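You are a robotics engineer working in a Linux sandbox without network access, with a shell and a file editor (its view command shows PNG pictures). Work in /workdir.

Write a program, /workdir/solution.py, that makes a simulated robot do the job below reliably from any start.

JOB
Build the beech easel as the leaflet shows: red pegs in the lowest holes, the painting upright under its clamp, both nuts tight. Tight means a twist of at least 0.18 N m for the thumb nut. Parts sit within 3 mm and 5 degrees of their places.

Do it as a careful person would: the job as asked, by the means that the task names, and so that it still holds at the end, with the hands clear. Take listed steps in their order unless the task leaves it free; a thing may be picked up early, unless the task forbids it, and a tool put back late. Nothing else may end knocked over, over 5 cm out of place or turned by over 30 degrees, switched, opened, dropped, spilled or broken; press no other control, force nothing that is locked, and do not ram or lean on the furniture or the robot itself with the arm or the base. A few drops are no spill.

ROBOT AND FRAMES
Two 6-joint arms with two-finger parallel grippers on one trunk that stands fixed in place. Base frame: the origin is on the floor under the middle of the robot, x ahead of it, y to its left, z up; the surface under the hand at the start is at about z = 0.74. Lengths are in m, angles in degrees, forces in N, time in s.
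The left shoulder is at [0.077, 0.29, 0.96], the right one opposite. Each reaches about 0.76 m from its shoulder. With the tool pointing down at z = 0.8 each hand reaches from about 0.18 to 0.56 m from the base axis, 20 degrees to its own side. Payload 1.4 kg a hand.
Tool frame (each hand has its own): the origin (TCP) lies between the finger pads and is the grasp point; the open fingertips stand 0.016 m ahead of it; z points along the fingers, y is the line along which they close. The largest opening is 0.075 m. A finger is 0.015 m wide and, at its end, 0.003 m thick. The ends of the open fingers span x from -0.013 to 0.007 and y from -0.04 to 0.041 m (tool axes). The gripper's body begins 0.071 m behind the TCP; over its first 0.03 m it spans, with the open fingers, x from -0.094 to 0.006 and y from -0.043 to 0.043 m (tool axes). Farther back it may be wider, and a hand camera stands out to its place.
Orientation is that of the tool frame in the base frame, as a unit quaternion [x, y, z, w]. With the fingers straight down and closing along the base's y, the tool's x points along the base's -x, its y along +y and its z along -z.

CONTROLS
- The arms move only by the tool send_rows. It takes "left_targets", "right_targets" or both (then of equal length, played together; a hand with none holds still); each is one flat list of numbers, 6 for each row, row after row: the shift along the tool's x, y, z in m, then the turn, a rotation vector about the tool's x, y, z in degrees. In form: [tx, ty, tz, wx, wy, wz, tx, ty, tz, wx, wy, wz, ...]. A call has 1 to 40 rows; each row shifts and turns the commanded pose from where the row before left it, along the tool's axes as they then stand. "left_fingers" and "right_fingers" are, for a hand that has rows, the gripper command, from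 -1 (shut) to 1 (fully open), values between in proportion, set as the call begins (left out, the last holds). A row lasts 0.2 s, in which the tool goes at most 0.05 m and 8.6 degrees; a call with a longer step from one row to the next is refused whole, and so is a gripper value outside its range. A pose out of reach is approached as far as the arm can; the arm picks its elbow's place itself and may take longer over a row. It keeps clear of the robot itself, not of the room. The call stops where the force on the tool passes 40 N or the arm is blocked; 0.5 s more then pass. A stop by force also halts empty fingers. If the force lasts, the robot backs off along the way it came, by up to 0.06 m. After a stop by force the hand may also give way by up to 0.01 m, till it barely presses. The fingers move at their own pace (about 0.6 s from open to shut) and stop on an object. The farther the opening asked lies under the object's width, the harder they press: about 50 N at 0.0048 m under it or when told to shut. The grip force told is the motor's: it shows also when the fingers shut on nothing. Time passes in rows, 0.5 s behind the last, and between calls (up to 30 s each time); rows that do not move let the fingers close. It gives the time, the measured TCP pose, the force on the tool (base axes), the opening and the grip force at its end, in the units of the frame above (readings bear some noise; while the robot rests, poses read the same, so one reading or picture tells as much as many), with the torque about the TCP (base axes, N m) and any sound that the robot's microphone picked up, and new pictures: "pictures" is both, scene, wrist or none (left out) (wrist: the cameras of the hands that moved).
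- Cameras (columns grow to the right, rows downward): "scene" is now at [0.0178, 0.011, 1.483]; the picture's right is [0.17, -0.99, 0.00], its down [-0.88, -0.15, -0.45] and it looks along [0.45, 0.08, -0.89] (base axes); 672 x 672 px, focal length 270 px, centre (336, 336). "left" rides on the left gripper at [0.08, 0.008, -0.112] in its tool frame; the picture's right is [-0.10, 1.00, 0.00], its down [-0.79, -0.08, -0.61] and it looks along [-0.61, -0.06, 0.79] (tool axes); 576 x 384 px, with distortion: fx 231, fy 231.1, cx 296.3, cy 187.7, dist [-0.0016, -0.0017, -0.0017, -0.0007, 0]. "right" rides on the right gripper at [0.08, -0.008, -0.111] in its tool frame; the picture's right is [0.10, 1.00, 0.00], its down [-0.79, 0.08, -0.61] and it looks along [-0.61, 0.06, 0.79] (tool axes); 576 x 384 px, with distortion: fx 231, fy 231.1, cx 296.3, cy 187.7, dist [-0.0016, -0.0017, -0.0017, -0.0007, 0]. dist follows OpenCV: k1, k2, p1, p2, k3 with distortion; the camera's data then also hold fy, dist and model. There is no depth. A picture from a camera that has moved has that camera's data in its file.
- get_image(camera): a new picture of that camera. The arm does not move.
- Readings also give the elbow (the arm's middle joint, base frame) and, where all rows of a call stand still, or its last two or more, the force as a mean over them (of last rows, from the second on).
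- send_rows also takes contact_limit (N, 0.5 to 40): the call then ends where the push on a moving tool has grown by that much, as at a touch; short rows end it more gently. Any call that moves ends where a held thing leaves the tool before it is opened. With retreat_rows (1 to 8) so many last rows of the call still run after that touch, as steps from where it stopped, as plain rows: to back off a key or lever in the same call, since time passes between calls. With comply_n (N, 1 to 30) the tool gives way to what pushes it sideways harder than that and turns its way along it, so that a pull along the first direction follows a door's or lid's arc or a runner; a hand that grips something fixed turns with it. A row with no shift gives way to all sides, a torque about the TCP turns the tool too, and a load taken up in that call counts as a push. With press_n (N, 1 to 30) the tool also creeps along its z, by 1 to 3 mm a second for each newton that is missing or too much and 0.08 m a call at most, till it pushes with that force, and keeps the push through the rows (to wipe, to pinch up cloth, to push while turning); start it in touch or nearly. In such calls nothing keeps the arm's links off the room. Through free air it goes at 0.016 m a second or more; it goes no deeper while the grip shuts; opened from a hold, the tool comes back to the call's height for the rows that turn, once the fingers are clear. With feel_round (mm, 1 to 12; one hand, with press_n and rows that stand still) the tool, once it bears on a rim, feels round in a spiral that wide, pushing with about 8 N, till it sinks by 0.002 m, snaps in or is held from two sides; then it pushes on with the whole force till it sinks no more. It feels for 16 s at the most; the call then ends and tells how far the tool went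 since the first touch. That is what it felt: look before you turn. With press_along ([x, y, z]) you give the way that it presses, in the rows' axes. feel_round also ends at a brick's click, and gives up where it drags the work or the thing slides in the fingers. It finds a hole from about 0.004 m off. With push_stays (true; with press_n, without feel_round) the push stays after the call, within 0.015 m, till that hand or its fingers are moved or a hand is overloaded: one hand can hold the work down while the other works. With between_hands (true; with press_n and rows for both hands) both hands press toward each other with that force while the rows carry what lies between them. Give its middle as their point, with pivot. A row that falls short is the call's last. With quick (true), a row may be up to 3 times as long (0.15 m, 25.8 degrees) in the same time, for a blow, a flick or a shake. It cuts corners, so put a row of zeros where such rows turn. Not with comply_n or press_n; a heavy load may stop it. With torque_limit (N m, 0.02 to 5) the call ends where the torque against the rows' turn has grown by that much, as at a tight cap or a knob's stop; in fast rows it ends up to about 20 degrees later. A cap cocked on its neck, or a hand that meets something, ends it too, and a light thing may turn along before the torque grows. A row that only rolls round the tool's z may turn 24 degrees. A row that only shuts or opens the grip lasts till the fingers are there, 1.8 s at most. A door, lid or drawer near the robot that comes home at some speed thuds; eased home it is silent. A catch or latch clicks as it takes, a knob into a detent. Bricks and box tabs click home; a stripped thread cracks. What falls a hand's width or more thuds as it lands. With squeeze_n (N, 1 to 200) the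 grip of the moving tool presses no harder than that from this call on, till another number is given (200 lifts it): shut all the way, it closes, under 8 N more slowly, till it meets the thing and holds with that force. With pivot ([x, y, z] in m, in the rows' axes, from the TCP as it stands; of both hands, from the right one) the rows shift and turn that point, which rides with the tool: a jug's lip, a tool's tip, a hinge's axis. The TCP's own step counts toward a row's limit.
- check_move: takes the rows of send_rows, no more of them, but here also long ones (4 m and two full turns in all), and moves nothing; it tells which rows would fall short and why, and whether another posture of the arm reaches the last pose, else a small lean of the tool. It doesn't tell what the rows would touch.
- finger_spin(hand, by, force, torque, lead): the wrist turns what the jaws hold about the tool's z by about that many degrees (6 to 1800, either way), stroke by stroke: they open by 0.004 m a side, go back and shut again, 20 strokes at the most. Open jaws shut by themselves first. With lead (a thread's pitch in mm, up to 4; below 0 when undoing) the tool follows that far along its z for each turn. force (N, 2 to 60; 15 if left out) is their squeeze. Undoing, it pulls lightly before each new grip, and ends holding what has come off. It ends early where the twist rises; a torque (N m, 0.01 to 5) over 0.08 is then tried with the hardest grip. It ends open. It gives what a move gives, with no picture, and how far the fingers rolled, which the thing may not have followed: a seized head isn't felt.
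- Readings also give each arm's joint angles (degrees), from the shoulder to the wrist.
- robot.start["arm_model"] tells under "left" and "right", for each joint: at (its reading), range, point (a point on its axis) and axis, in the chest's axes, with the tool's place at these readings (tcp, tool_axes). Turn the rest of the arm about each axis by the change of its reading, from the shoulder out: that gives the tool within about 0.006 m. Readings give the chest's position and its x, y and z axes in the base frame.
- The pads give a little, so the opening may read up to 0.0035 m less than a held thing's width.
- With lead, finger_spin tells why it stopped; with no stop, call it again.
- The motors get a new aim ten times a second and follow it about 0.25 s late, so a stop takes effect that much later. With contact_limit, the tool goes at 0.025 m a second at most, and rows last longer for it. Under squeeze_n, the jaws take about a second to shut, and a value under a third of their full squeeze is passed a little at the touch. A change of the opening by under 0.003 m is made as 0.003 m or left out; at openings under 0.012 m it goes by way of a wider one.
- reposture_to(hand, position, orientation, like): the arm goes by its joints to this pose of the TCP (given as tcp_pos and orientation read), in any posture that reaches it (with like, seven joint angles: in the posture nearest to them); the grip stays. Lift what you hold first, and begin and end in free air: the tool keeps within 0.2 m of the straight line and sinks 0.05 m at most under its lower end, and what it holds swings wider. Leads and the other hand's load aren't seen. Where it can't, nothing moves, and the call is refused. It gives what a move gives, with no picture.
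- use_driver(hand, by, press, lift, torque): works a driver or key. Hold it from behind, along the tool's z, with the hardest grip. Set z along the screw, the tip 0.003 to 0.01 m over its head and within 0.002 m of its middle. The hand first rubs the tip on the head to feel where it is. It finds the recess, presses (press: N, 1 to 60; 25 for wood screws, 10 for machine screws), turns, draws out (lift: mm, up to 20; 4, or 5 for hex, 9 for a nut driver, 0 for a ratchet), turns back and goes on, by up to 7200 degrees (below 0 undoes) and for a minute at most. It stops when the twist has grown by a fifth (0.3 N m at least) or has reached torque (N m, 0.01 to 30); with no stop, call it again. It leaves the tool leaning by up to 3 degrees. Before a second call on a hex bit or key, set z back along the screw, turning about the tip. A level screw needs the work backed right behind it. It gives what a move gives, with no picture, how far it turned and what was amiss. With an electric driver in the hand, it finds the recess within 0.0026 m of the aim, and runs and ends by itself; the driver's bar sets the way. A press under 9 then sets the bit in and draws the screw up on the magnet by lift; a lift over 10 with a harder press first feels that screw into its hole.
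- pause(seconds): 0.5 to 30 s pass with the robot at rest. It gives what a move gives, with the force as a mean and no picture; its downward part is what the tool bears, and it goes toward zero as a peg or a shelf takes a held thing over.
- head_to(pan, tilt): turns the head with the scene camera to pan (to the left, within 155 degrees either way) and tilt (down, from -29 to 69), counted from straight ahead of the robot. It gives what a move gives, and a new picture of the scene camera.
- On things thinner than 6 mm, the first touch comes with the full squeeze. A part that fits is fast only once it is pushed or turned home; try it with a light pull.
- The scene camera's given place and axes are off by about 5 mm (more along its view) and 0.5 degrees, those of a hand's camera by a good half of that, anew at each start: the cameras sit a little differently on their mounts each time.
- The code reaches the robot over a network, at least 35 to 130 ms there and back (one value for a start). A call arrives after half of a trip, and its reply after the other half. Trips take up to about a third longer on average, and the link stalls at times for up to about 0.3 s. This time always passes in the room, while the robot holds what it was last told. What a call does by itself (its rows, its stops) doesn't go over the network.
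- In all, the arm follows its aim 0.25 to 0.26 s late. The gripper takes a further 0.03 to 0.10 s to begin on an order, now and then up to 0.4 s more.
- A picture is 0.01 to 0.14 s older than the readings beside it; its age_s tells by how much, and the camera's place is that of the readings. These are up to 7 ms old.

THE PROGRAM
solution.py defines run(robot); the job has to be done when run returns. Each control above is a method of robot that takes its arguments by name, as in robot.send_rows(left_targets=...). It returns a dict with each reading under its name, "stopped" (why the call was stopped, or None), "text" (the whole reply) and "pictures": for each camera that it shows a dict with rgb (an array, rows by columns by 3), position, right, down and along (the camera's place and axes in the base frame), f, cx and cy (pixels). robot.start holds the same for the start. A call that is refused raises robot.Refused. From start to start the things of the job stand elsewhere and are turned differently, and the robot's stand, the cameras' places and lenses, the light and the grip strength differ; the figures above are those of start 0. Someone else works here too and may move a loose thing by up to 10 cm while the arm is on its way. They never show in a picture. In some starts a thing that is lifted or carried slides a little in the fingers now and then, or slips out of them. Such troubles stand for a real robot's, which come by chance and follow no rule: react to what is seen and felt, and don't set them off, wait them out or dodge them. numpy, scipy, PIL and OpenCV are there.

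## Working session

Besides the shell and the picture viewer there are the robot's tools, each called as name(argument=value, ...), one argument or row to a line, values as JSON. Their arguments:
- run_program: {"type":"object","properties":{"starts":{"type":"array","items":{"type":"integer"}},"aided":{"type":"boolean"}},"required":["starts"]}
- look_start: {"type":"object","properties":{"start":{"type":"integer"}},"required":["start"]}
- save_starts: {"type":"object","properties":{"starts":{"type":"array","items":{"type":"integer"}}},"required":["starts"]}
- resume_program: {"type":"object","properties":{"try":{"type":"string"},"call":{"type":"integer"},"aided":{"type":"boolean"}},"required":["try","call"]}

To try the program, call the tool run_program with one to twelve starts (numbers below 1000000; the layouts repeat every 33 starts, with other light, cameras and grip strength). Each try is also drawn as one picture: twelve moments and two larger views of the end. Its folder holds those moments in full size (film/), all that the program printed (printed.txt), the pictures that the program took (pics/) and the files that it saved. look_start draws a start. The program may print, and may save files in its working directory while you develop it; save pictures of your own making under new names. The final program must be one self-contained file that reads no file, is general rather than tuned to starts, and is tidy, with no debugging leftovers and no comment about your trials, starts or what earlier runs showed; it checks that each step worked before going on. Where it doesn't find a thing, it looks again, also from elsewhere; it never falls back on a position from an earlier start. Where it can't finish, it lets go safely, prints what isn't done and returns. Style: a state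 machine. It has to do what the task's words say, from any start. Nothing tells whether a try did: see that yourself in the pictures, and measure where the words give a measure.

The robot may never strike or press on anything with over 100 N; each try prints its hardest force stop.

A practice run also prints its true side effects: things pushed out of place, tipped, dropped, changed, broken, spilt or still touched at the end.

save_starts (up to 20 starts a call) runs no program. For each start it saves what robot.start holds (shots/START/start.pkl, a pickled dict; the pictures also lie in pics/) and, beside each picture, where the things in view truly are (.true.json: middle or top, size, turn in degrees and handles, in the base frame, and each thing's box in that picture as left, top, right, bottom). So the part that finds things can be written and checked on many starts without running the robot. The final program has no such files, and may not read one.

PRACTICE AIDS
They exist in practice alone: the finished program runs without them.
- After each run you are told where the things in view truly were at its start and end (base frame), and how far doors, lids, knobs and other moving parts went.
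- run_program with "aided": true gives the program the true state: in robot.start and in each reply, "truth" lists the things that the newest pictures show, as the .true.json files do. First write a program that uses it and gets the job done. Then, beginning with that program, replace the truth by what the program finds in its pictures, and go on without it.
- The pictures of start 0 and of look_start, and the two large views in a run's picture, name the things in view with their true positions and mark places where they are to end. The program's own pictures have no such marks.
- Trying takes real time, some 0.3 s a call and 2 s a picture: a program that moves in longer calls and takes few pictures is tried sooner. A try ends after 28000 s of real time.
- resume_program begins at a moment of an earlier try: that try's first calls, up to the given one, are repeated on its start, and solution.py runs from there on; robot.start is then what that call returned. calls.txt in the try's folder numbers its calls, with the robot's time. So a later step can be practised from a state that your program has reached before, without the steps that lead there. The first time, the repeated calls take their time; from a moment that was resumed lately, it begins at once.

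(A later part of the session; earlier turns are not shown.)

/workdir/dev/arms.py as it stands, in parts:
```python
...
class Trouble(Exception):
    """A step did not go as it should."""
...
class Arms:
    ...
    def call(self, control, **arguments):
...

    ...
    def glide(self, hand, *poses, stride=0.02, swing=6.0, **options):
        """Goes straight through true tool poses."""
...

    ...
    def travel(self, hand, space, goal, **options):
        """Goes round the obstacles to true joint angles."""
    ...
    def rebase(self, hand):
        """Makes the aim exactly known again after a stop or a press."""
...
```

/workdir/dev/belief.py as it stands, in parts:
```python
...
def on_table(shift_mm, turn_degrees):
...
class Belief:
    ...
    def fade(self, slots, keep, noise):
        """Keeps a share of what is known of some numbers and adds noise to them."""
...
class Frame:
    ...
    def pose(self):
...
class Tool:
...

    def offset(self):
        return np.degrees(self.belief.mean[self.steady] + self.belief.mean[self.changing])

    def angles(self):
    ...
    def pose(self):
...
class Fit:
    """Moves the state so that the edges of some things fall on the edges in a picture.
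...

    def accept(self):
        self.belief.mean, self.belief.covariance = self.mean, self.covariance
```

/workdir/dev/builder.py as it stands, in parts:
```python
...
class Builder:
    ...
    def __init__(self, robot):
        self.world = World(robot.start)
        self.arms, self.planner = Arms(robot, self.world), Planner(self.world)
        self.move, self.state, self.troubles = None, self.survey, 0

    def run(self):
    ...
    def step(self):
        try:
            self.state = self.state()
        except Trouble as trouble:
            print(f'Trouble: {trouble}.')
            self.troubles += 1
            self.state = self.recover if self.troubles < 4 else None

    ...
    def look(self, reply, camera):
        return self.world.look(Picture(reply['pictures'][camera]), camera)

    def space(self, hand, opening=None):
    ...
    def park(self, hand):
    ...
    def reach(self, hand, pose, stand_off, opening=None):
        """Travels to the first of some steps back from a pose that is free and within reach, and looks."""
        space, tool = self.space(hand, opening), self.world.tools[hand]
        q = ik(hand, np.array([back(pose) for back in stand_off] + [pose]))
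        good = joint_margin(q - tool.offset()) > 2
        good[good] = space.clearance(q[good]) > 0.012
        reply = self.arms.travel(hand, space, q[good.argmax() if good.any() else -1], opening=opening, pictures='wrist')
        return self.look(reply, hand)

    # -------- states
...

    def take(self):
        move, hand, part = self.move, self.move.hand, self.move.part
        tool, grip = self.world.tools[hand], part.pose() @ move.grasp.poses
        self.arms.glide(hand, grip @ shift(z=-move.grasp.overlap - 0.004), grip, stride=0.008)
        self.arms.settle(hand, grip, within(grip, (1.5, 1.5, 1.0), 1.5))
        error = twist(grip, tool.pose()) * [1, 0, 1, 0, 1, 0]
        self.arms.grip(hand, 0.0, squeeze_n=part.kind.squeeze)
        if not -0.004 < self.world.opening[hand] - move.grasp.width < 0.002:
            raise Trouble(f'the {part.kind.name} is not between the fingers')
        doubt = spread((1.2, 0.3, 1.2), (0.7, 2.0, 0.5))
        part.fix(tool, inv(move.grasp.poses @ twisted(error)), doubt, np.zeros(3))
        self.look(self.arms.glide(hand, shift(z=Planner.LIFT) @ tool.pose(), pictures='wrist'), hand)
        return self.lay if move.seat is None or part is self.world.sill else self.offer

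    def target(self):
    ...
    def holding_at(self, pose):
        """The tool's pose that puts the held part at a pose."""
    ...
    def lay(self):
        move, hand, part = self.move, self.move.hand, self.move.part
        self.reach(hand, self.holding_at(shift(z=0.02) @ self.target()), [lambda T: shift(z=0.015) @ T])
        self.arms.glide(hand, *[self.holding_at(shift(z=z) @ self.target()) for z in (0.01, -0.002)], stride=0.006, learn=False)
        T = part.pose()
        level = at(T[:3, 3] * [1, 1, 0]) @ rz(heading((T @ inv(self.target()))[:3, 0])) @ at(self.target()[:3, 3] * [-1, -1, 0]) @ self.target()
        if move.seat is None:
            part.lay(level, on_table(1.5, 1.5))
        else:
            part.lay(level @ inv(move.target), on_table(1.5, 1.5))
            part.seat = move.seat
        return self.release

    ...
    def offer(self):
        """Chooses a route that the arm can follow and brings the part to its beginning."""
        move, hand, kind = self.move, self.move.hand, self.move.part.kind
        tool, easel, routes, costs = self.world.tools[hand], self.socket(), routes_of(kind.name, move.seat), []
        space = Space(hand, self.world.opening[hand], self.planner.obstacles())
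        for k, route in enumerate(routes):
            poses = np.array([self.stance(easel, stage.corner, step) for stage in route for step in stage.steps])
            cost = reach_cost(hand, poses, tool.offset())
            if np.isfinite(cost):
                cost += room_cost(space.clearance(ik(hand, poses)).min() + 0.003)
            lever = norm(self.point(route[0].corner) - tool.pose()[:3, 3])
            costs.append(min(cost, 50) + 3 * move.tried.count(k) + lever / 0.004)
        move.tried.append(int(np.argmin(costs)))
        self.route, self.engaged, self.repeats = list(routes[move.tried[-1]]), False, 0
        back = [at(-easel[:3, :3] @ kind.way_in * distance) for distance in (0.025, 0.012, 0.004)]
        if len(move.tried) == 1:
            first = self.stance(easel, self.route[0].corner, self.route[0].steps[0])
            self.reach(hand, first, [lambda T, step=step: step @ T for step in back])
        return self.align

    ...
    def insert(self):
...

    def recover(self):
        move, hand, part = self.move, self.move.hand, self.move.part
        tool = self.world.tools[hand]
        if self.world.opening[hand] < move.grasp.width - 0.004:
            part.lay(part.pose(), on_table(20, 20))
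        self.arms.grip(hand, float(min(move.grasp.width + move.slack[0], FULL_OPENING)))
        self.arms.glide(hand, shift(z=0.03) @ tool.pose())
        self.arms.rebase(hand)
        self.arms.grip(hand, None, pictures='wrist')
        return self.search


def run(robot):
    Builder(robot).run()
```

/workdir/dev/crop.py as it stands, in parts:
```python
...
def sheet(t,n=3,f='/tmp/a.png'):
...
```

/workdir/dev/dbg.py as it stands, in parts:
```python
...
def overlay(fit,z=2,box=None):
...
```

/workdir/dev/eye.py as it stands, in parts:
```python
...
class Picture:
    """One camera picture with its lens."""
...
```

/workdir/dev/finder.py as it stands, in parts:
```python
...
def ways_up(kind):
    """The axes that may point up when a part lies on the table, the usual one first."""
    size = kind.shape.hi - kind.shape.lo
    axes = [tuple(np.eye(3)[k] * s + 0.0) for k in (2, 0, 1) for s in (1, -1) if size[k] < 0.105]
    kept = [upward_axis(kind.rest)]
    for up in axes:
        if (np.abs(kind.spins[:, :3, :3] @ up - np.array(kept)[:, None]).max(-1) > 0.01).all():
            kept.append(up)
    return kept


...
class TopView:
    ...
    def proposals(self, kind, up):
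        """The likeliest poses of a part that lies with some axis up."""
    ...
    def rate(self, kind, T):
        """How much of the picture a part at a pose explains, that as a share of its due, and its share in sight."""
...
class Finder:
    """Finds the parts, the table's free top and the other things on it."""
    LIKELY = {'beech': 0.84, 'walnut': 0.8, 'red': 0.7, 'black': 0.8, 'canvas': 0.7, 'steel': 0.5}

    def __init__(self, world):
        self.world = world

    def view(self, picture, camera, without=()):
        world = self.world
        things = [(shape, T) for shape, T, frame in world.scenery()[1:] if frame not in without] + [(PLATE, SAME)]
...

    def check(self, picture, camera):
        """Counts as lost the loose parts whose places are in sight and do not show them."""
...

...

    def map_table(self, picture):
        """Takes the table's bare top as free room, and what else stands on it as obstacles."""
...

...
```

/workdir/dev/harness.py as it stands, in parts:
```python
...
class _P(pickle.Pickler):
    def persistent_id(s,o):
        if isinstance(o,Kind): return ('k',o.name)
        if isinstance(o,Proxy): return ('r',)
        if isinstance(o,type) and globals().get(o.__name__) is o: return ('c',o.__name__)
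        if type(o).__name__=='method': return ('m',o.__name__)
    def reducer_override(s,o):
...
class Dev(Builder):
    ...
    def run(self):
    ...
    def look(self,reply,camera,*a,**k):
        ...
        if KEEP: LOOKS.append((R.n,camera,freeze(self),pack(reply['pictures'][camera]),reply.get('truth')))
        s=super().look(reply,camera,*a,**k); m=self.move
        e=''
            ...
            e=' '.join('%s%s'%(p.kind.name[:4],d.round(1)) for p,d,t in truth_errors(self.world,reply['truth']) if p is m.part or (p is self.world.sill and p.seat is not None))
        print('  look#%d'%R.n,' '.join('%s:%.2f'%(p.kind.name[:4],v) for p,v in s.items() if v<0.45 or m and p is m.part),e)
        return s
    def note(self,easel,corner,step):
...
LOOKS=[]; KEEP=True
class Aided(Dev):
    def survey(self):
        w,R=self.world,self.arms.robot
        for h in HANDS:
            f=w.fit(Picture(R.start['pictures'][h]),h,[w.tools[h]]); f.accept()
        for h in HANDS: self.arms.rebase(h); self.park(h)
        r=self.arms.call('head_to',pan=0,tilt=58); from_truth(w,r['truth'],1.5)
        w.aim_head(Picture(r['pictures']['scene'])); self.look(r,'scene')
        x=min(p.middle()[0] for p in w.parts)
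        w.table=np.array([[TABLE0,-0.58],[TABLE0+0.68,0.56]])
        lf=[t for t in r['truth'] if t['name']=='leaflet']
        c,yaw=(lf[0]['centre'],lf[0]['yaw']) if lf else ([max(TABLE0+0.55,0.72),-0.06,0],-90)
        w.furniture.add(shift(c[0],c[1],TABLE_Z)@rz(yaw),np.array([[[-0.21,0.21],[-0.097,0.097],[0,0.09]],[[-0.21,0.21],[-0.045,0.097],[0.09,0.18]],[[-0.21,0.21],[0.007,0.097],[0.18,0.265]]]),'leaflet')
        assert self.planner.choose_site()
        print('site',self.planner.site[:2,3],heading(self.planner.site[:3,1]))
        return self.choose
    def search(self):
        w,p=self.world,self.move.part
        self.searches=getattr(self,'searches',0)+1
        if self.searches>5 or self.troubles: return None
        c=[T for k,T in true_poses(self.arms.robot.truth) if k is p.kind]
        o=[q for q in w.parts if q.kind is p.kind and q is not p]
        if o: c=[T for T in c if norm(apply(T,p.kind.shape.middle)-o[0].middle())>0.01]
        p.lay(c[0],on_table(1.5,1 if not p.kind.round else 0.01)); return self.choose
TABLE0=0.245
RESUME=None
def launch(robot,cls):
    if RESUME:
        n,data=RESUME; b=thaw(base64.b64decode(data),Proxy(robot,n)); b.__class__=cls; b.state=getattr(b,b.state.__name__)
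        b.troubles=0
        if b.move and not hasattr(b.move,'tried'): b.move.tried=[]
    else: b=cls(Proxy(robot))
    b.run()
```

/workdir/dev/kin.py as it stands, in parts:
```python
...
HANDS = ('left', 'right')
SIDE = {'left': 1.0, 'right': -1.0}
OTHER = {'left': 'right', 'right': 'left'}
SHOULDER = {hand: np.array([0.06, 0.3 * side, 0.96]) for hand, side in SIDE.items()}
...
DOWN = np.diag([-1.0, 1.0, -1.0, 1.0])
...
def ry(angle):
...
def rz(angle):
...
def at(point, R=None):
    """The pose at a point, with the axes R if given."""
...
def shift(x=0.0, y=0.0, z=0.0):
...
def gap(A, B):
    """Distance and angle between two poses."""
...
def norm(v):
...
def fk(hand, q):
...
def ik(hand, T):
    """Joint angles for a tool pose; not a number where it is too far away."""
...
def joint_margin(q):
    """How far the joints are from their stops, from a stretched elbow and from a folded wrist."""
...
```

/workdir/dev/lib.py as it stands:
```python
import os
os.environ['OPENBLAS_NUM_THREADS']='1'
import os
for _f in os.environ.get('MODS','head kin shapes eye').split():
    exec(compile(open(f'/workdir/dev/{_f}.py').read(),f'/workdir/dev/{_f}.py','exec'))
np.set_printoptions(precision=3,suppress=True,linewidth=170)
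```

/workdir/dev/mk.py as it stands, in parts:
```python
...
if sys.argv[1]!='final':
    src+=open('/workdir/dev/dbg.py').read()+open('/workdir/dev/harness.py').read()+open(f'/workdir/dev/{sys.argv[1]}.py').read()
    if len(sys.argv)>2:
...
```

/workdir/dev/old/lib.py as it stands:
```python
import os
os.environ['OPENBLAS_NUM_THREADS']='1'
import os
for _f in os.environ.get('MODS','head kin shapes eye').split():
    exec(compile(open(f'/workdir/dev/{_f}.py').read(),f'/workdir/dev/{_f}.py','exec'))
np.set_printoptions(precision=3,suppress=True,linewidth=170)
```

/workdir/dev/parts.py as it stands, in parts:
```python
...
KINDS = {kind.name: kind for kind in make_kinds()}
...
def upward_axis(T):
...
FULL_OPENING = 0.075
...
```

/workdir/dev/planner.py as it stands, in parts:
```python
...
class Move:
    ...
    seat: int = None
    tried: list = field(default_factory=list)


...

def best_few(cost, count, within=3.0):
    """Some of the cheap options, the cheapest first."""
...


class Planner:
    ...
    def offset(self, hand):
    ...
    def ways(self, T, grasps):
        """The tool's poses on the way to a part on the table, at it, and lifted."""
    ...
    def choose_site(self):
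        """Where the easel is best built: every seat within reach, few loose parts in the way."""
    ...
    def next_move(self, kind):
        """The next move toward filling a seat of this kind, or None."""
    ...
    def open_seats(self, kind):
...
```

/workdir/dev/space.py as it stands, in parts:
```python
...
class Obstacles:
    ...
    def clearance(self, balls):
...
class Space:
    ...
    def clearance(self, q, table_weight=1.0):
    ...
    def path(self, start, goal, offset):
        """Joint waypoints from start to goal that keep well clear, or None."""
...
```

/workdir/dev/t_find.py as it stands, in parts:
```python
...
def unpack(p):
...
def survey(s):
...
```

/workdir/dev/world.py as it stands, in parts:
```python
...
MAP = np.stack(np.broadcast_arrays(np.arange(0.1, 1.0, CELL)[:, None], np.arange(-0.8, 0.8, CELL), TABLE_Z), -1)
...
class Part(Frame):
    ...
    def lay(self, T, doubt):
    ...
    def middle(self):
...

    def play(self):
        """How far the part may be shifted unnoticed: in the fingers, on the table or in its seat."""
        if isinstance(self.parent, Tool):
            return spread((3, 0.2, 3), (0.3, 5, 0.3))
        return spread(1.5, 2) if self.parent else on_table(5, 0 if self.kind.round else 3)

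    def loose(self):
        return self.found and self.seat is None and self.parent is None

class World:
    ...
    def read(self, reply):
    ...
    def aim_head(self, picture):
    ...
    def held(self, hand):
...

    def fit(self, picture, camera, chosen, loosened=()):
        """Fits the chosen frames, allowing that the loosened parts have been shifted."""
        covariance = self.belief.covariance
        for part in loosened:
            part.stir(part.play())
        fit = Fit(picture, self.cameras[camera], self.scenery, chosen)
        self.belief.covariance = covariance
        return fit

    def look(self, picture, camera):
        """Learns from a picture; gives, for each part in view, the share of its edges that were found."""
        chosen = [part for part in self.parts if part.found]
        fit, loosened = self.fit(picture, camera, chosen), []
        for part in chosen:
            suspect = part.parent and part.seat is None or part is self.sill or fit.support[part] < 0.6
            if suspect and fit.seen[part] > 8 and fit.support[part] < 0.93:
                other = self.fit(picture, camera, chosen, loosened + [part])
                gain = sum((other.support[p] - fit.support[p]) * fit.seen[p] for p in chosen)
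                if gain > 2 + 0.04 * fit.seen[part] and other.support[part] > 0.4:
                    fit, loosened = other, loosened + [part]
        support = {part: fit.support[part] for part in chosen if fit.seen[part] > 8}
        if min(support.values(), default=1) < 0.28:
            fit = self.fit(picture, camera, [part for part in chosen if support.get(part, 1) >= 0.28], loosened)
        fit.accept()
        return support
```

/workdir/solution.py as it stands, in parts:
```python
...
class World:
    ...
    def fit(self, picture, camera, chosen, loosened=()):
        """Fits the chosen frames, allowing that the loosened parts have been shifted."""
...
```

View /tmp/a.png

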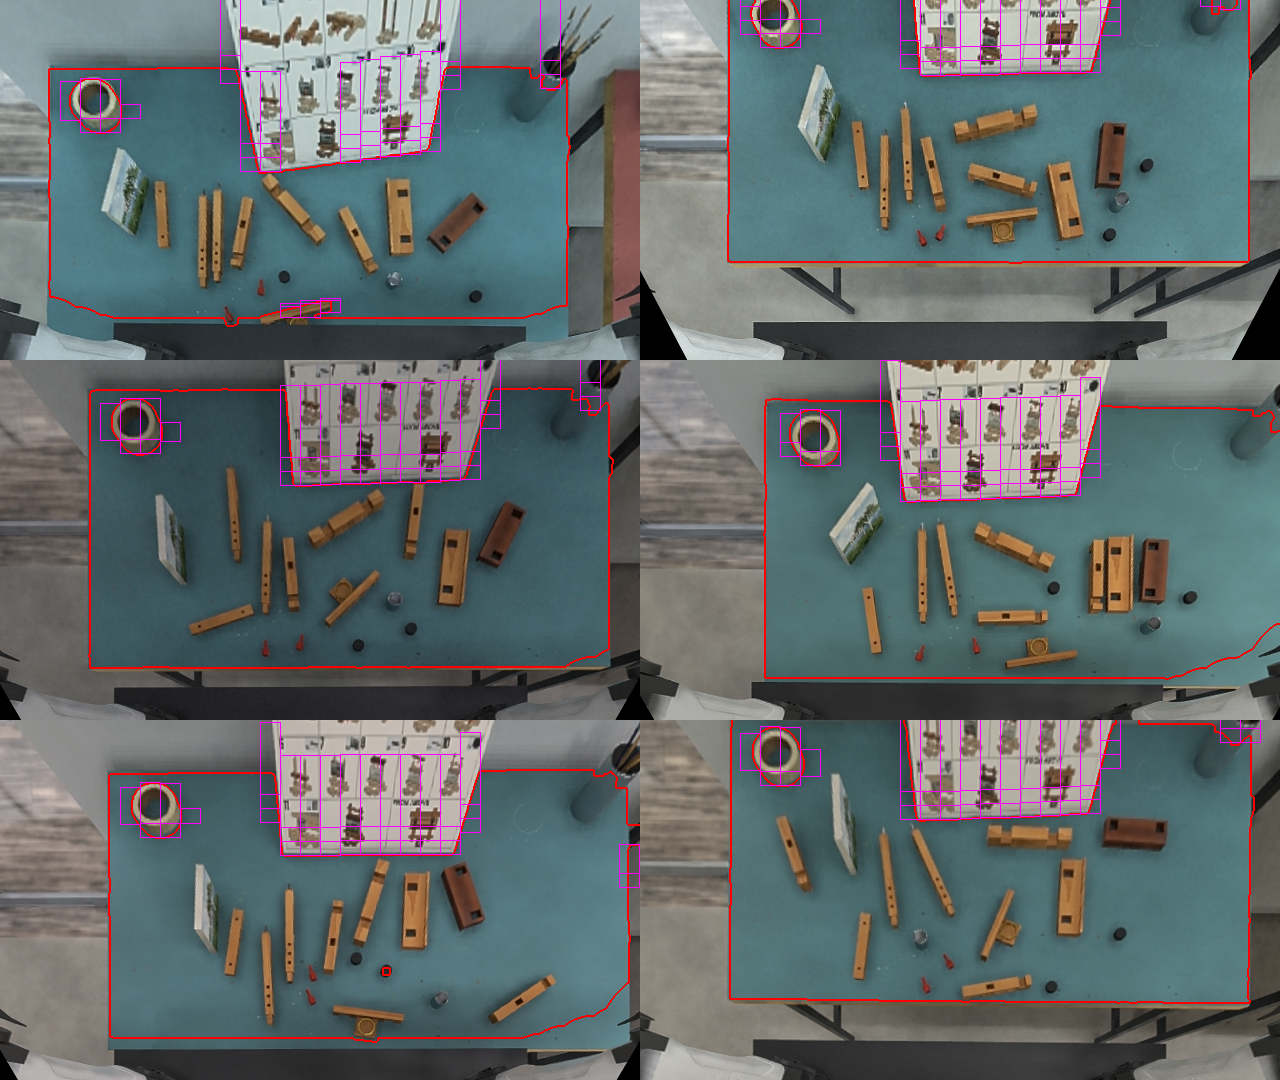

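```bash
cd /workdir/dev; cat > /tmp/t5.py <<'E'
import sys; sys.path.insert(0,'/workdir/dev')
from t_find import *
w,F,L,P,sup=survey(21); T=[]
for cam,r,p in L[4:6]:
    w.read(r); Q=Picture(unpack(p)); print(w.tools[cam].offset()); sup=w.look(Q,cam); print({p.kind.name:round(v,2) for p,v in sup.items()},w.tools[cam].offset())
    c=w.belief.covariance; w.belief.covariance=c*1e-6; T.append(overlay(w.fit(Q,cam,[p for p in w.parts if p.found]),1.3)); w.belief.covariance=c
sheet(T,2)
E
python3 /tmp/t5.py
```

```text
[0. 0. 0. 0. 0. 0.]
{'sill': 0.93, 'foot': 0.87, 'upright': 0.9, 'peg': 0.67, 'painting': 0.47} [-2.266 -4.233  3.171 -1.442  1.92  -3.037]
[-2.224 -4.161  3.095 -1.395  1.857 -2.909]
{'sill': 0.0, 'dipper rail': 0.23, 'upright': 0.69, 'peg': 0.11, 'head rail': 0.51} [-2.11  -3.379  2.132 -2.512  1.231 -3.151]
```

View /tmp/a.png

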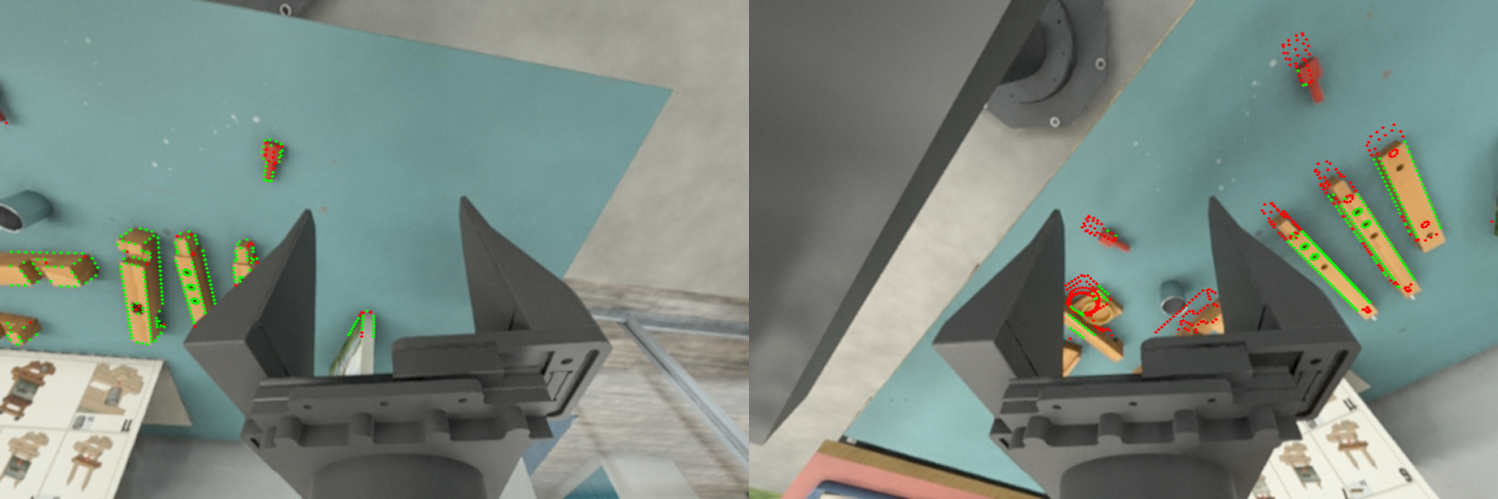

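```bash
cd /workdir/dev; python3 - <<'E'
s=open('belief.py').read()
s=s.replace("""    def offset(self):
        return np.degrees(self.belief""","""    def play(self):
        return 0.6 * self.STEADY

    def stir(self, doubt):
        self.belief.fade(self.steady, 1, doubt)

    def offset(self):
        return np.degrees(self.belief""")
s=s.replace("""    def accept(self):""","""    def total(self):
        return sum(self.support[frame] * self.seen[frame] for frame in self.chosen)

    def accept(self):""")
open('belief.py','w').write(s)
s=open('world.py').read()
a=s.index('    def fit(self')
s=s[:a]+'''    def fit(self, picture, camera, chosen, loosened=()):
        """Fits the chosen frames, allowing that some (frame, times its play) have been shifted."""
        covariance = self.belief.covariance
        for frame, scale in loosened:
            frame.stir(scale * frame.play())
        fit = Fit(picture, self.cameras[camera], self.scenery, chosen)
        self.belief.covariance = covariance
        return fit

    def look(self, picture, camera):
        """Learns from a picture; gives, for each part in view, the share of its edges that were found."""
        chosen = [part for part in self.parts if part.found]
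        fit, loosened = self.fit(picture, camera, chosen), []
        if camera in HANDS and fit.total() < 0.65 * sum(fit.seen.values()):
            other = self.fit(picture, camera, chosen, [(self.tools[camera], 1)])
            if other.total() > 1.2 * fit.total() + 3:
                fit, loosened = other, [(self.tools[camera], 1)]
        for part, scale in itertools.product(chosen, (1, 3.5)):
            watched = scale == 1 and (part.parent and part.seat is None or part is self.sill)
            if fit.seen[part] > 8 and fit.support[part] < (0.93 if watched else 0.5 if scale == 1 or not part.loose() else 0):
                other = self.fit(picture, camera, chosen, loosened + [(part, scale)])
                if other.total() - fit.total() > 2 + 0.04 * scale * fit.seen[part] and other.support[part] > 0.4:
                    fit, loosened = other, loosened + [(part, scale)]
        support = {part: fit.support[part] for part in chosen if fit.seen[part] > 8}
        if min(support.values(), default=1) < 0.25:
            fit = self.fit(picture, camera, [part for part in chosen if support.get(part, 1) >= 0.25], loosened)
        fit.accept()
        return support
'''
open('world.py','w').write(s)
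s=open('finder.py').read()
a=s.index('    def check('); b=s.index('    def map_table')
s=s[:a]+'''    def check(self, picture, camera, parts, strict=False):
        """Counts as lost those of some loose parts whose places are in sight and do not show them."""
        view = self.view(picture, camera, parts)
        for part in parts:
            _, quality, in_sight = view.rate(part.kind, part.pose())
            part.found = in_sight < 0.5 or quality > self.LIKELY[part.kind.shape.surface] - (0.05 if strict else 0.35)

    def lost(self):
        return [part for part in self.world.parts if not part.found]

    def find(self, picture, camera, overturned):
        """Gives the lost parts the places that explain the picture best; tells whether any was found."""
        lost, view, options = self.lost(), self.view(picture, camera), []
        for kind in dict.fromkeys(part.kind for part in lost):
            for k, up in enumerate(ways_up(kind)[:None if overturned else 1]):
                for T in view.proposals(kind, up):
                    gain, quality, in_sight = view.rate(kind, T)
                    if quality > self.LIKELY[kind.shape.surface] and in_sight > 0.55 and T[0, 3] < 0.8:
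                        options.append((gain * quality ** 4 * (1 - 0.05 * (k > 0)), quality, kind, T))
        taken = np.zeros(MAP.shape[:2], bool)
        for _, quality, kind, T in sorted(options, key=lambda option: -option[0]):
            part, cover = next((part for part in lost if part.kind is kind and not part.found), None), view.cover(kind, T)
            if part and taken[cover].mean() < 0.3:
                taken |= cover
                part.lay(T, on_table(2.5, 0 if kind.round and abs(T[2, 2]) > 0.9 else 0.15 / kind.shape.radius))
                part.quality = quality
        return taken.any()

'''+s[b:]
s=s.replace("'black': 0.8,","'black': 0.86,")
s=s.replace("if size[k] < 0.105]","if size[k] < (0.03 if kind.name == 'cup' else 0.105) or k == 0 and kind.round]")
open('finder.py','w').write(s)

s=open('planner.py').read()
s=s.replace("""    tried: list = field(default_factory=list)
""","""    origin: np.ndarray = None
    tried: list = field(default_factory=list)
""")
s=s.replace("def best_few(",'''def lookouts(hand):
    """Joint angles from which a hand's camera sees a good piece of the table."""
    poses = [at(SHOULDER[hand] * [1, 1, 0]) @ rz(azimuth * SIDE[hand]) @ shift(radius, 0, 0.92) @ ry(pitch) @ DOWN
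             for radius, pitch in ((0.27, 8), (0.42, -5)) for azimuth in (-45, -15, 15, 40)]
    return ik(hand, np.array(poses))


def best_few(''')
open('planner.py','w').write(s)

s=open('builder.py').read()
s=s.replace("""        self.arms, self.planner = Arms(robot, self.world), Planner(self.world)
        self.move, self.state, self.troubles = None, self.survey, 0
""","""        self.arms, self.planner, self.finder = Arms(robot, self.world), Planner(self.world), Finder(self.world)
        self.start, self.move, self.state, self.troubles = robot.start, None, self.survey, 0
""")
s=s.replace("self.troubles < 4","self.troubles < 12")
s=s.replace("""        return self.world.look(Picture(reply['pictures'][camera]), camera)
""","""        \"\"\"Learns from the picture in a reply, and notes the loose parts that are not where they were.\"\"\"
        picture = Picture(reply['pictures'][camera])
        support = self.world.look(picture, camera)
        doubtful = [part for part, share in support.items() if part.loose() and share < 0.4]
        if doubtful:
            self.finder.check(picture, camera, doubtful)
        return picture

    def scan(self, reply, camera):
        \"\"\"Looks, and tries to find the lost parts in the same picture.\"\"\"
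        picture = self.look(reply, camera)
        if camera == 'scene':
            self.finder.check(picture, camera, [part for part in self.world.parts if part.loose()], strict=True)
        while self.finder.lost() and self.finder.find(picture, camera, overturned=self.planner.site is not None):
            self.world.look(picture, camera)
        return picture

    def overview(self):
        for hand in HANDS:
            self.park(hand)
        reply = self.arms.call('head_to', pan=0, tilt=58)
        self.world.aim_head(Picture(reply['pictures']['scene']))
        return self.scan(reply, 'scene')
""")
s=s.replace("""        reply = self.arms.travel(hand, space, q[good.argmax() if good.any() else -1], opening=opening, pictures='wrist')
        return self.look(reply, hand)
""","""        return self.arms.travel(hand, space, q[good.argmax() if good.any() else -1], opening=opening, pictures='wrist')
""").replace("that is free and within reach, and looks.","that is free and within reach.")
s=s.replace("""        self.reach(hand, self.holding_at(shift(z=0.02) @ self.target()), [lambda T: shift(z=0.015) @ T])""","""        self.look(self.reach(hand, self.holding_at(shift(z=0.02) @ self.target()), [lambda T: shift(z=0.015) @ T]), hand)""")
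s=s.replace("""            self.reach(hand, first, [lambda T, step=step: step @ T for step in back])""","""            self.look(self.reach(hand, first, [lambda T, step=step: step @ T for step in back]), hand)""")
a=s.index("    def survey(self)"); b=s.index("    def take(self)")
s=s[:a]+'''    def survey(self):
        for hand in HANDS:
            self.world.fit(Picture(self.start['pictures'][hand]), hand, [self.world.tools[hand]]).accept()
            self.arms.rebase(hand)
        self.start = None
        self.finder.map_table(self.overview())
        return self.search if self.finder.lost() else self.settle_site

    def settle_site(self):
        if not self.planner.choose_site():
            raise Trouble('there is no place within reach to build the easel')
        return self.choose

    def search(self):
        """Looks for the lost parts from the head, then from the hands, nearest to where they were last first."""
        if self.planner.site is not None:
            self.overview()
        views = [(hand, q) for hand in HANDS for q in lookouts(hand)]
        while self.finder.lost() and views:
            last = self.finder.lost()[0].nominal[:3, 3] * [1, 1, 0]
            hand, q = views.pop(int(np.argmin([norm(fk(*view)[:3, 3] - last) for view in views])))
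            self.park(OTHER[hand])
            if self.space(hand).clearance(q[None])[0] > 0.02:
                self.scan(self.arms.travel(hand, self.space(hand), q, pictures='wrist'), hand)
        if self.finder.lost():
            raise Trouble(f'the {self.finder.lost()[0].kind.name} is not to be seen')
        if self.planner.site is None:
            self.finder.map_table(self.overview())
            return self.settle_site
        return self.choose

    def choose(self):
        kind = next((kind for kind in KINDS.values() if self.planner.open_seats(kind)), None)
        if kind is None:
            return None
        if self.finder.lost():
            return self.search
        self.move = self.planner.next_move(kind)
        if self.move is None:
            raise Trouble(f'no way to take the {kind.name}')
        self.park(OTHER[self.move.hand])
        return self.approach

    def approach(self):
        """Brings the open hand over the part; plans anew if the part is not as expected."""
        move, hand, part = self.move, self.move.hand, self.move.part
        opening, planned = float(min(move.grasp.width + move.slack[0], FULL_OPENING)), part.pose()
        reply = self.reach(hand, self.planner.ways(planned, move.grasp)[0],
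                           [lambda T: shift(z=0.04) @ T @ shift(z=-0.01), lambda T: shift(z=0.02) @ T], opening)
        for close in (False, True):
            if close:
                reply = self.arms.glide(hand, self.planner.ways(part.pose(), move.grasp)[0], pictures='wrist')
            picture = self.look(reply, hand)
            if part.found:
                self.finder.check(picture, hand, [part], strict=not close)
            if self.finder.lost():
                self.scan(reply, hand)
            distance, angle = gap(part.pose() @ move.grasp.poses, planned @ move.grasp.poses)
            if self.finder.lost() or distance > 0.03 or angle > 8:
                return self.choose
        return self.take

'''+s[b:]
s=s.replace("""        tool, grip = self.world.tools[hand], part.pose() @ move.grasp.poses
""","""        move.origin = part.pose()
        tool, grip = self.world.tools[hand], move.origin @ move.grasp.poses
""")
a=s.index("    def recover(self)"); b=s.index("def run(robot)")
s=s[:a]+'''    def recover(self):
        """Frees the hand after trouble: a part that is still held is laid back where it came from."""
        move = self.move
        if move is None:
            return self.search
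        hand, part = move.hand, move.part
        tool = self.world.tools[hand]
        self.arms.rebase(hand)
        if self.world.held(hand) and self.world.opening[hand] > move.grasp.width - 0.004:
            self.planner.failed.append((hand, move.origin @ move.grasp.poses))
            self.look(self.arms.glide(hand, shift(z=0.015) @ tool.pose(), pictures='wrist'), hand)
            move.target, move.seat, move.slack = move.origin, None, (move.slack[0],) * 2
            return self.lay
        if self.world.held(hand):
            part.lay(part.pose(), on_table(20, 20))
            part.found = False
        elif part.seat is None:
            self.planner.failed.append((hand, part.pose() @ move.grasp.poses))
        self.arms.grip(hand, float(min(move.grasp.width + move.slack[0], FULL_OPENING)))
        if self.space(hand).clearance(tool.angles()[None])[0] < 0.008:
            self.arms.glide(hand, tool.pose() @ shift(z=-0.03))
        self.move = None
        return self.search


'''+s[b:]
open('builder.py','w').write(s)

s=open('harness.py').read()
a=s.index("class Aided"); b=s.index("RESUME=None")
s=s[:a]+'''_wl=World.look
def wlook(self,picture,camera):
    s=_wl(self,picture,camera); LAST[:]=[s]; return s
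World.look=wlook; LAST=[{}]
_find=Finder.find
def find(self,picture,camera,overturned):
    lost=self.lost(); r=_find(self,picture,camera,overturned)
    print('  find',camera,' '.join('%s%s'%(p.kind.name[:4],':%.2f%s'%(p.quality,'' if len(lost)>6 else '@%s up%s'%(p.middle()[:2],np.array(upward_axis(p.pose()),int))) if p.found else ':LOST') for p in lost))
    return r
Finder.find=find
'''+s[b:]
s=s.replace("s=super().look(reply,camera,*a,**k); m=self.move","pic=super().look(reply,camera,*a,**k); m=self.move; s=LAST[0]")
s=s.replace("""if v<0.45 or m and p is m.part),e)
        return s""","""if v<0.4 or m and p is m.part),e)
        return pic""")
s=s.replace("        if b.move and not hasattr(b.move,'tried'): b.move.tried=[]\n","""        if not hasattr(b,'finder'):
            b.finder=Finder(b.world); b.world.table=np.minimum(np.minimum(MAP[...,0]-0.245,0.7-MAP[...,0]),0.56-np.abs(MAP[...,1]))
        for k,v in getattr(cls,'NEW',{}).items(): b.__dict__.setdefault(k,v)
""")
s=s.replace("        if isinstance(o,Proxy): return ('r',)\n","        if isinstance(o,Proxy): return ('r',)\n        if isinstance(o,dict) and 'pictures' in o: return ('n',None)\n")
open('harness.py','w').write(s)
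s=open('e1.py').read().replace('Aided','Dev'); open('e1.py','w').write(s)
E
sed -i 's/; print(. found.*$/; print(" found",[(p.kind.name,round(float(p.quality),2)) for p in lost if p.found],end="")/' t_find.py; python3 t_find.py w | grep -A5 -E "^(21|11) " | cut -c1-150; python3 - <<'E'
import os; os.environ['MODS']='head kin shapes parts eye belief space world finder grasps routes planner arms builder'
from lib import *
for k in KINDS.values(): print(k.name,[tuple(int(x) for x in u) for u in ways_up(k)])
print(joint_margin(lookouts('left')).round())
E
cd ..; python3 dev/mk.py e1 028_start0 271 recover
```

```text
11 4.4s sill 0.96 foot 0.96 foot 0.98 dipp 0.95 upri 0.95 upri 0.91 peg 0.97 peg 0.97 ledg 0.98 pain 0.93 clam 0.98 head 0.98 nut 0.98 nut 0.98 cup 0.
    left 
    left 
    right cup 0.67/0.39
    right cup 0.87/0.37
   -> []
--
21 5.0s sill 0.98 foot 0.97 foot 0.97 dipp 0.95 upri 0.95 upri 0.93 peg 0.97 peg 0.97 ledg 0.98 pain 0.89 clam 0.97 head 0.98 nut 0.97 nut 0.98 cup LO
    left  found []
    left  found [('cup', 0.75)]
    right 
    right cup 0.76/0.43
   -> []
sill [(0, 0, 1), (0, 0, -1), (0, 1, 0)]
foot [(0, 0, 1), (0, 0, -1), (1, 0, 0), (-1, 0, 0)]
dipper rail [(0, 0, 1), (0, 0, -1), (0, 1, 0), (0, -1, 0)]
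upright [(0, -1, 0), (1, 0, 0)]
peg [(0, 0, 1), (0, 1, 0), (0, -1, 0)]
ledge [(0, 0, 1), (0, 0, -1), (0, 1, 0), (0, -1, 0)]
painting [(0, 0, 1), (0, 0, -1), (0, 1, 0), (0, -1, 0)]
clamp [(0, 0, 1), (0, 0, -1), (0, 1, 0), (0, -1, 0)]
head rail [(0, 0, 1), (0, 0, -1), (0, 1, 0)]
nut [(0, 0, 1), (0, 0, -1), (1, 0, 0)]
cup [(0, 0, 1), (1, 0, 0)]
[17. 17. 17. 17. 16. 16. 16. 16.]
(271, 'recover')
```

resume_program(
  try="028_start0",
  call=271,
  aided=true,
)

```text
start 0: the program ran to its end; ended at 720 s after 1 calls; force stops 0; side effects: ea post1 is still touched; picture: runs/030_start0/film.png
truly, at the start (base frame, m): easel sill middle [0.465, -0.088, 0.754], turned 79.0 degrees; easel foot middle [0.364, 0.382, 0.754], turned -140.0 degrees; easel foot middle [0.373, -0.097, 0.754], turned -171.0 degrees; dipper rail middle [0.264, -0.058, 0.754], turned -69.0 degrees; dipper cup middle [0.3, -0.282, 0.757], turned -91.0 degrees; easel upright middle [0.495, 0.245, 0.752], turned -91.0 degrees; ledge peg middle [0.3, 0.157, 0.748], turned -100.0 degrees; easel upright middle [0.496, 0.285, 0.752], turned -90.0 degrees; ledge peg middle [0.343, 0.198, 0.748], turned -107.0 degrees; easel ledge middle [0.613, -0.152, 0.751], turned 174.0 degrees; small canvas painting middle [0.595, 0.383, 0.79], turned -51.0 degrees; canvas clamp middle [0.425, -0.281, 0.751], turned -1.0 degrees; head rail middle [0.471, 0.126, 0.746], turned 130.0 degrees; thumb nut middle [0.552, -0.073, 0.749], turned -55.0 degrees; thumb nut middle [0.545, -0.253, 0.749], turned -137.0 degrees
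truly, at the end (base frame, m): easel sill middle [0.393, 0.225, 0.754], turned 104.0 degrees; easel foot middle [0.458, 0.185, 0.754], turned 105.0 degrees; easel foot middle [0.43, 0.294, 0.754], turned 105.0 degrees; dipper rail middle [0.525, 0.261, 0.758], turned 104.0 degrees; dipper cup middle [0.3, -0.282, 0.757], turned -91.0 degrees; easel upright middle [0.414, 0.288, 0.869], turned -75.0 degrees; ledge peg middle [0.395, 0.021, 0.748], turned -140.0 degrees; easel upright middle [0.48, 0.4, 0.843], turned 1.0 degrees; ledge peg middle [0.319, 0.021, 0.748], turned 120.0 degrees; easel ledge middle [0.613, -0.152, 0.751], turned 174.0 degrees; small canvas painting middle [0.595, 0.383, 0.79], turned -51.0 degrees; canvas clamp middle [0.425, -0.281, 0.751], turned -1.0 degrees; head rail middle [0.572, 0.213, 0.746], turned 88.0 degrees; thumb nut middle [0.552, -0.073, 0.749], turned -55.0 degrees; thumb nut middle [0.545, -0.253, 0.749], turned -137.0 degrees; masking tape roll middle [0.825, 0.55, 0.752], turned -90.0 degrees
#271 718s recover upright left seat 0
Traceback (most recent call last):
  File "solution.py", line 2384, in run
    self.step()
    ~~~~~~~~~^^
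  File "solution.py", line 2000, in step
    self.state = self.state()
                 ~~~~~~~~~~^^
  File "solution.py", line 2277, in recover
    self.planner.failed.append((hand, move.origin @ move.grasp.poses))
                                      ~~~~~~~~~~~~^~~~~~~~~~~~~~~~~~
ValueError: matmul: Input operand 0 does not have enough dimensions (has 0, gufunc core with signature (n?,k),(k,m?)->(n?,m?) requires 1)
```

```bash
cd /workdir; ls runs/030_start0 runs/030_start0/film; tail -12 runs/030_start0/calls.txt | cut -c1-150; tail -14 runs/028_start0/calls.txt | cut -c1-150
```

```text
runs/030_start0:
calls.txt
film
film.png
log.pkl
printed.txt
solution.py

runs/030_start0/film:
00_683s.png
01_683s.png
02_683s.png
03_720s.png
04_720s.png
05_720s.png
06_720s.png
07_720s.png
08_720s.png
09_720s.png
10_720s.png
11_720s.png
261 681.6 s send_rows
262 683.3 s send_rows
263 685.2 s send_rows
264 697.6 s send_rows
265 699.0 s send_rows
266 700.9 s send_rows
267 703.6 s send_rows
268 705.4 s send_rows
269 706.6 s send_rows
270 708.1 s send_rows
271 717.9 s send_rows
272 719.5 s reposture_to
262 683.3 s send_rows
263 685.2 s send_rows
264 697.6 s send_rows
265 699.0 s send_rows
266 700.9 s send_rows
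267 703.6 s send_rows
268 705.4 s send_rows
269 706.6 s send_rows
270 708.1 s send_rows
271 712.8 s send_rows
272 714.0 s send_rows
273 715.5 s send_rows
274 716.3 s reposture_to
275 717.4 s send_rows
```

View /workdir/runs/030_start0/film.png

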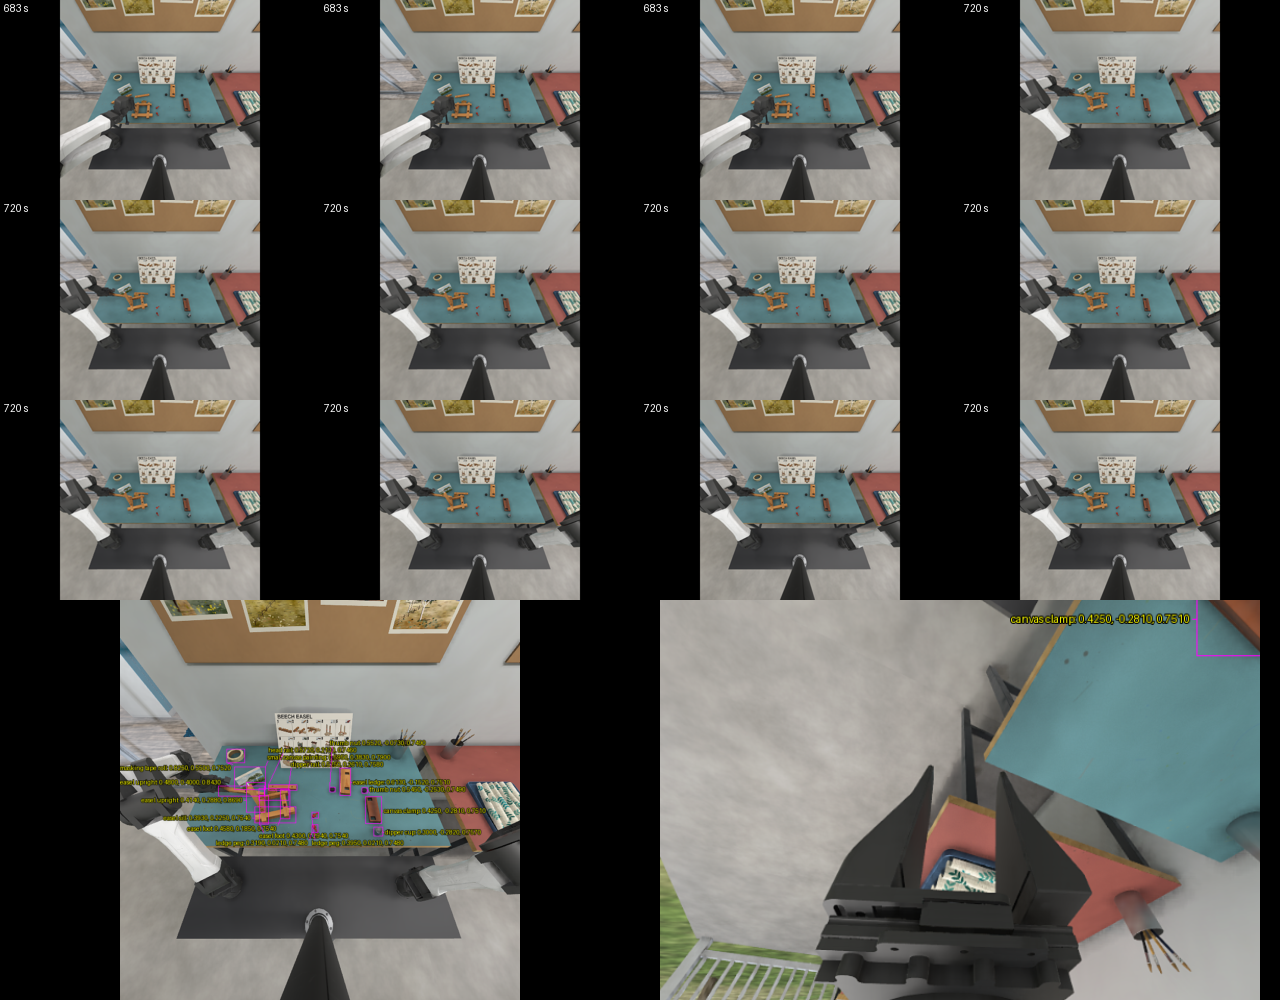

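```bash
cd /workdir; ls; ls dev; wc -l dev/*.py; ls runs | tail -30
```

```text
dev
lay.py
pics
runs
shots
solution.py
start0
truth_tab.py
arms.py
belief.py
builder.py
crop.py
dbg.py
dims.json
e1.py
e2.py
e3.py
e4.py
e5.py
e6.py
e7.py
eye.py
finder.py
grasps.py
harness.py
head.py
kin.py
lay.py
lib.py
mk.py
old
parts.py
planner.py
routes.py
shapes.py
show.sh
space.py
t_col.py
t_find.py
t_fit.py
t_fit2.py
t_k.py
t_lag.py
t_lag2.py
t_lag3.py
t_lag4.py
t_plan.py
t_site.py
tables.pkl
view.py
world.py
   159 dev/arms.py
   190 dev/belief.py
   312 dev/builder.py
    14 dev/crop.py
    22 dev/dbg.py
     3 dev/e1.py
    20 dev/e2.py
    71 dev/e3.py
    69 dev/e4.py
    93 dev/e5.py
    18 dev/e6.py
    17 dev/e7.py
   149 dev/eye.py
   257 dev/finder.py
   111 dev/grasps.py
   116 dev/harness.py
    12 dev/head.py
   155 dev/kin.py
    32 dev/lay.py
     6 dev/lib.py
    12 dev/mk.py
   161 dev/parts.py
   255 dev/planner.py
    89 dev/routes.py
   135 dev/shapes.py
   190 dev/space.py
    33 dev/t_col.py
    46 dev/t_find.py
    27 dev/t_fit.py
     8 dev/t_fit2.py
    19 dev/t_k.py
    23 dev/t_lag.py
    13 dev/t_lag2.py
    10 dev/t_lag3.py
    17 dev/t_lag4.py
    37 dev/t_plan.py
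    16 dev/t_site.py
    22 dev/view.py
   119 dev/world.py
  3058 total
012_start4
012_start5
013_start0
014_start0
014_start17
014_start19
014_start2
015_start0
016_start0
017_start0
018_start0
019_start0
020_start0
021_start0
022_start0
023_start0
024_start0
025_start0
026_start0
027_start0
028_start0
029_start1
029_start11
029_start19
029_start2
029_start21
029_start32
029_start6
029_start9
030_start0
```

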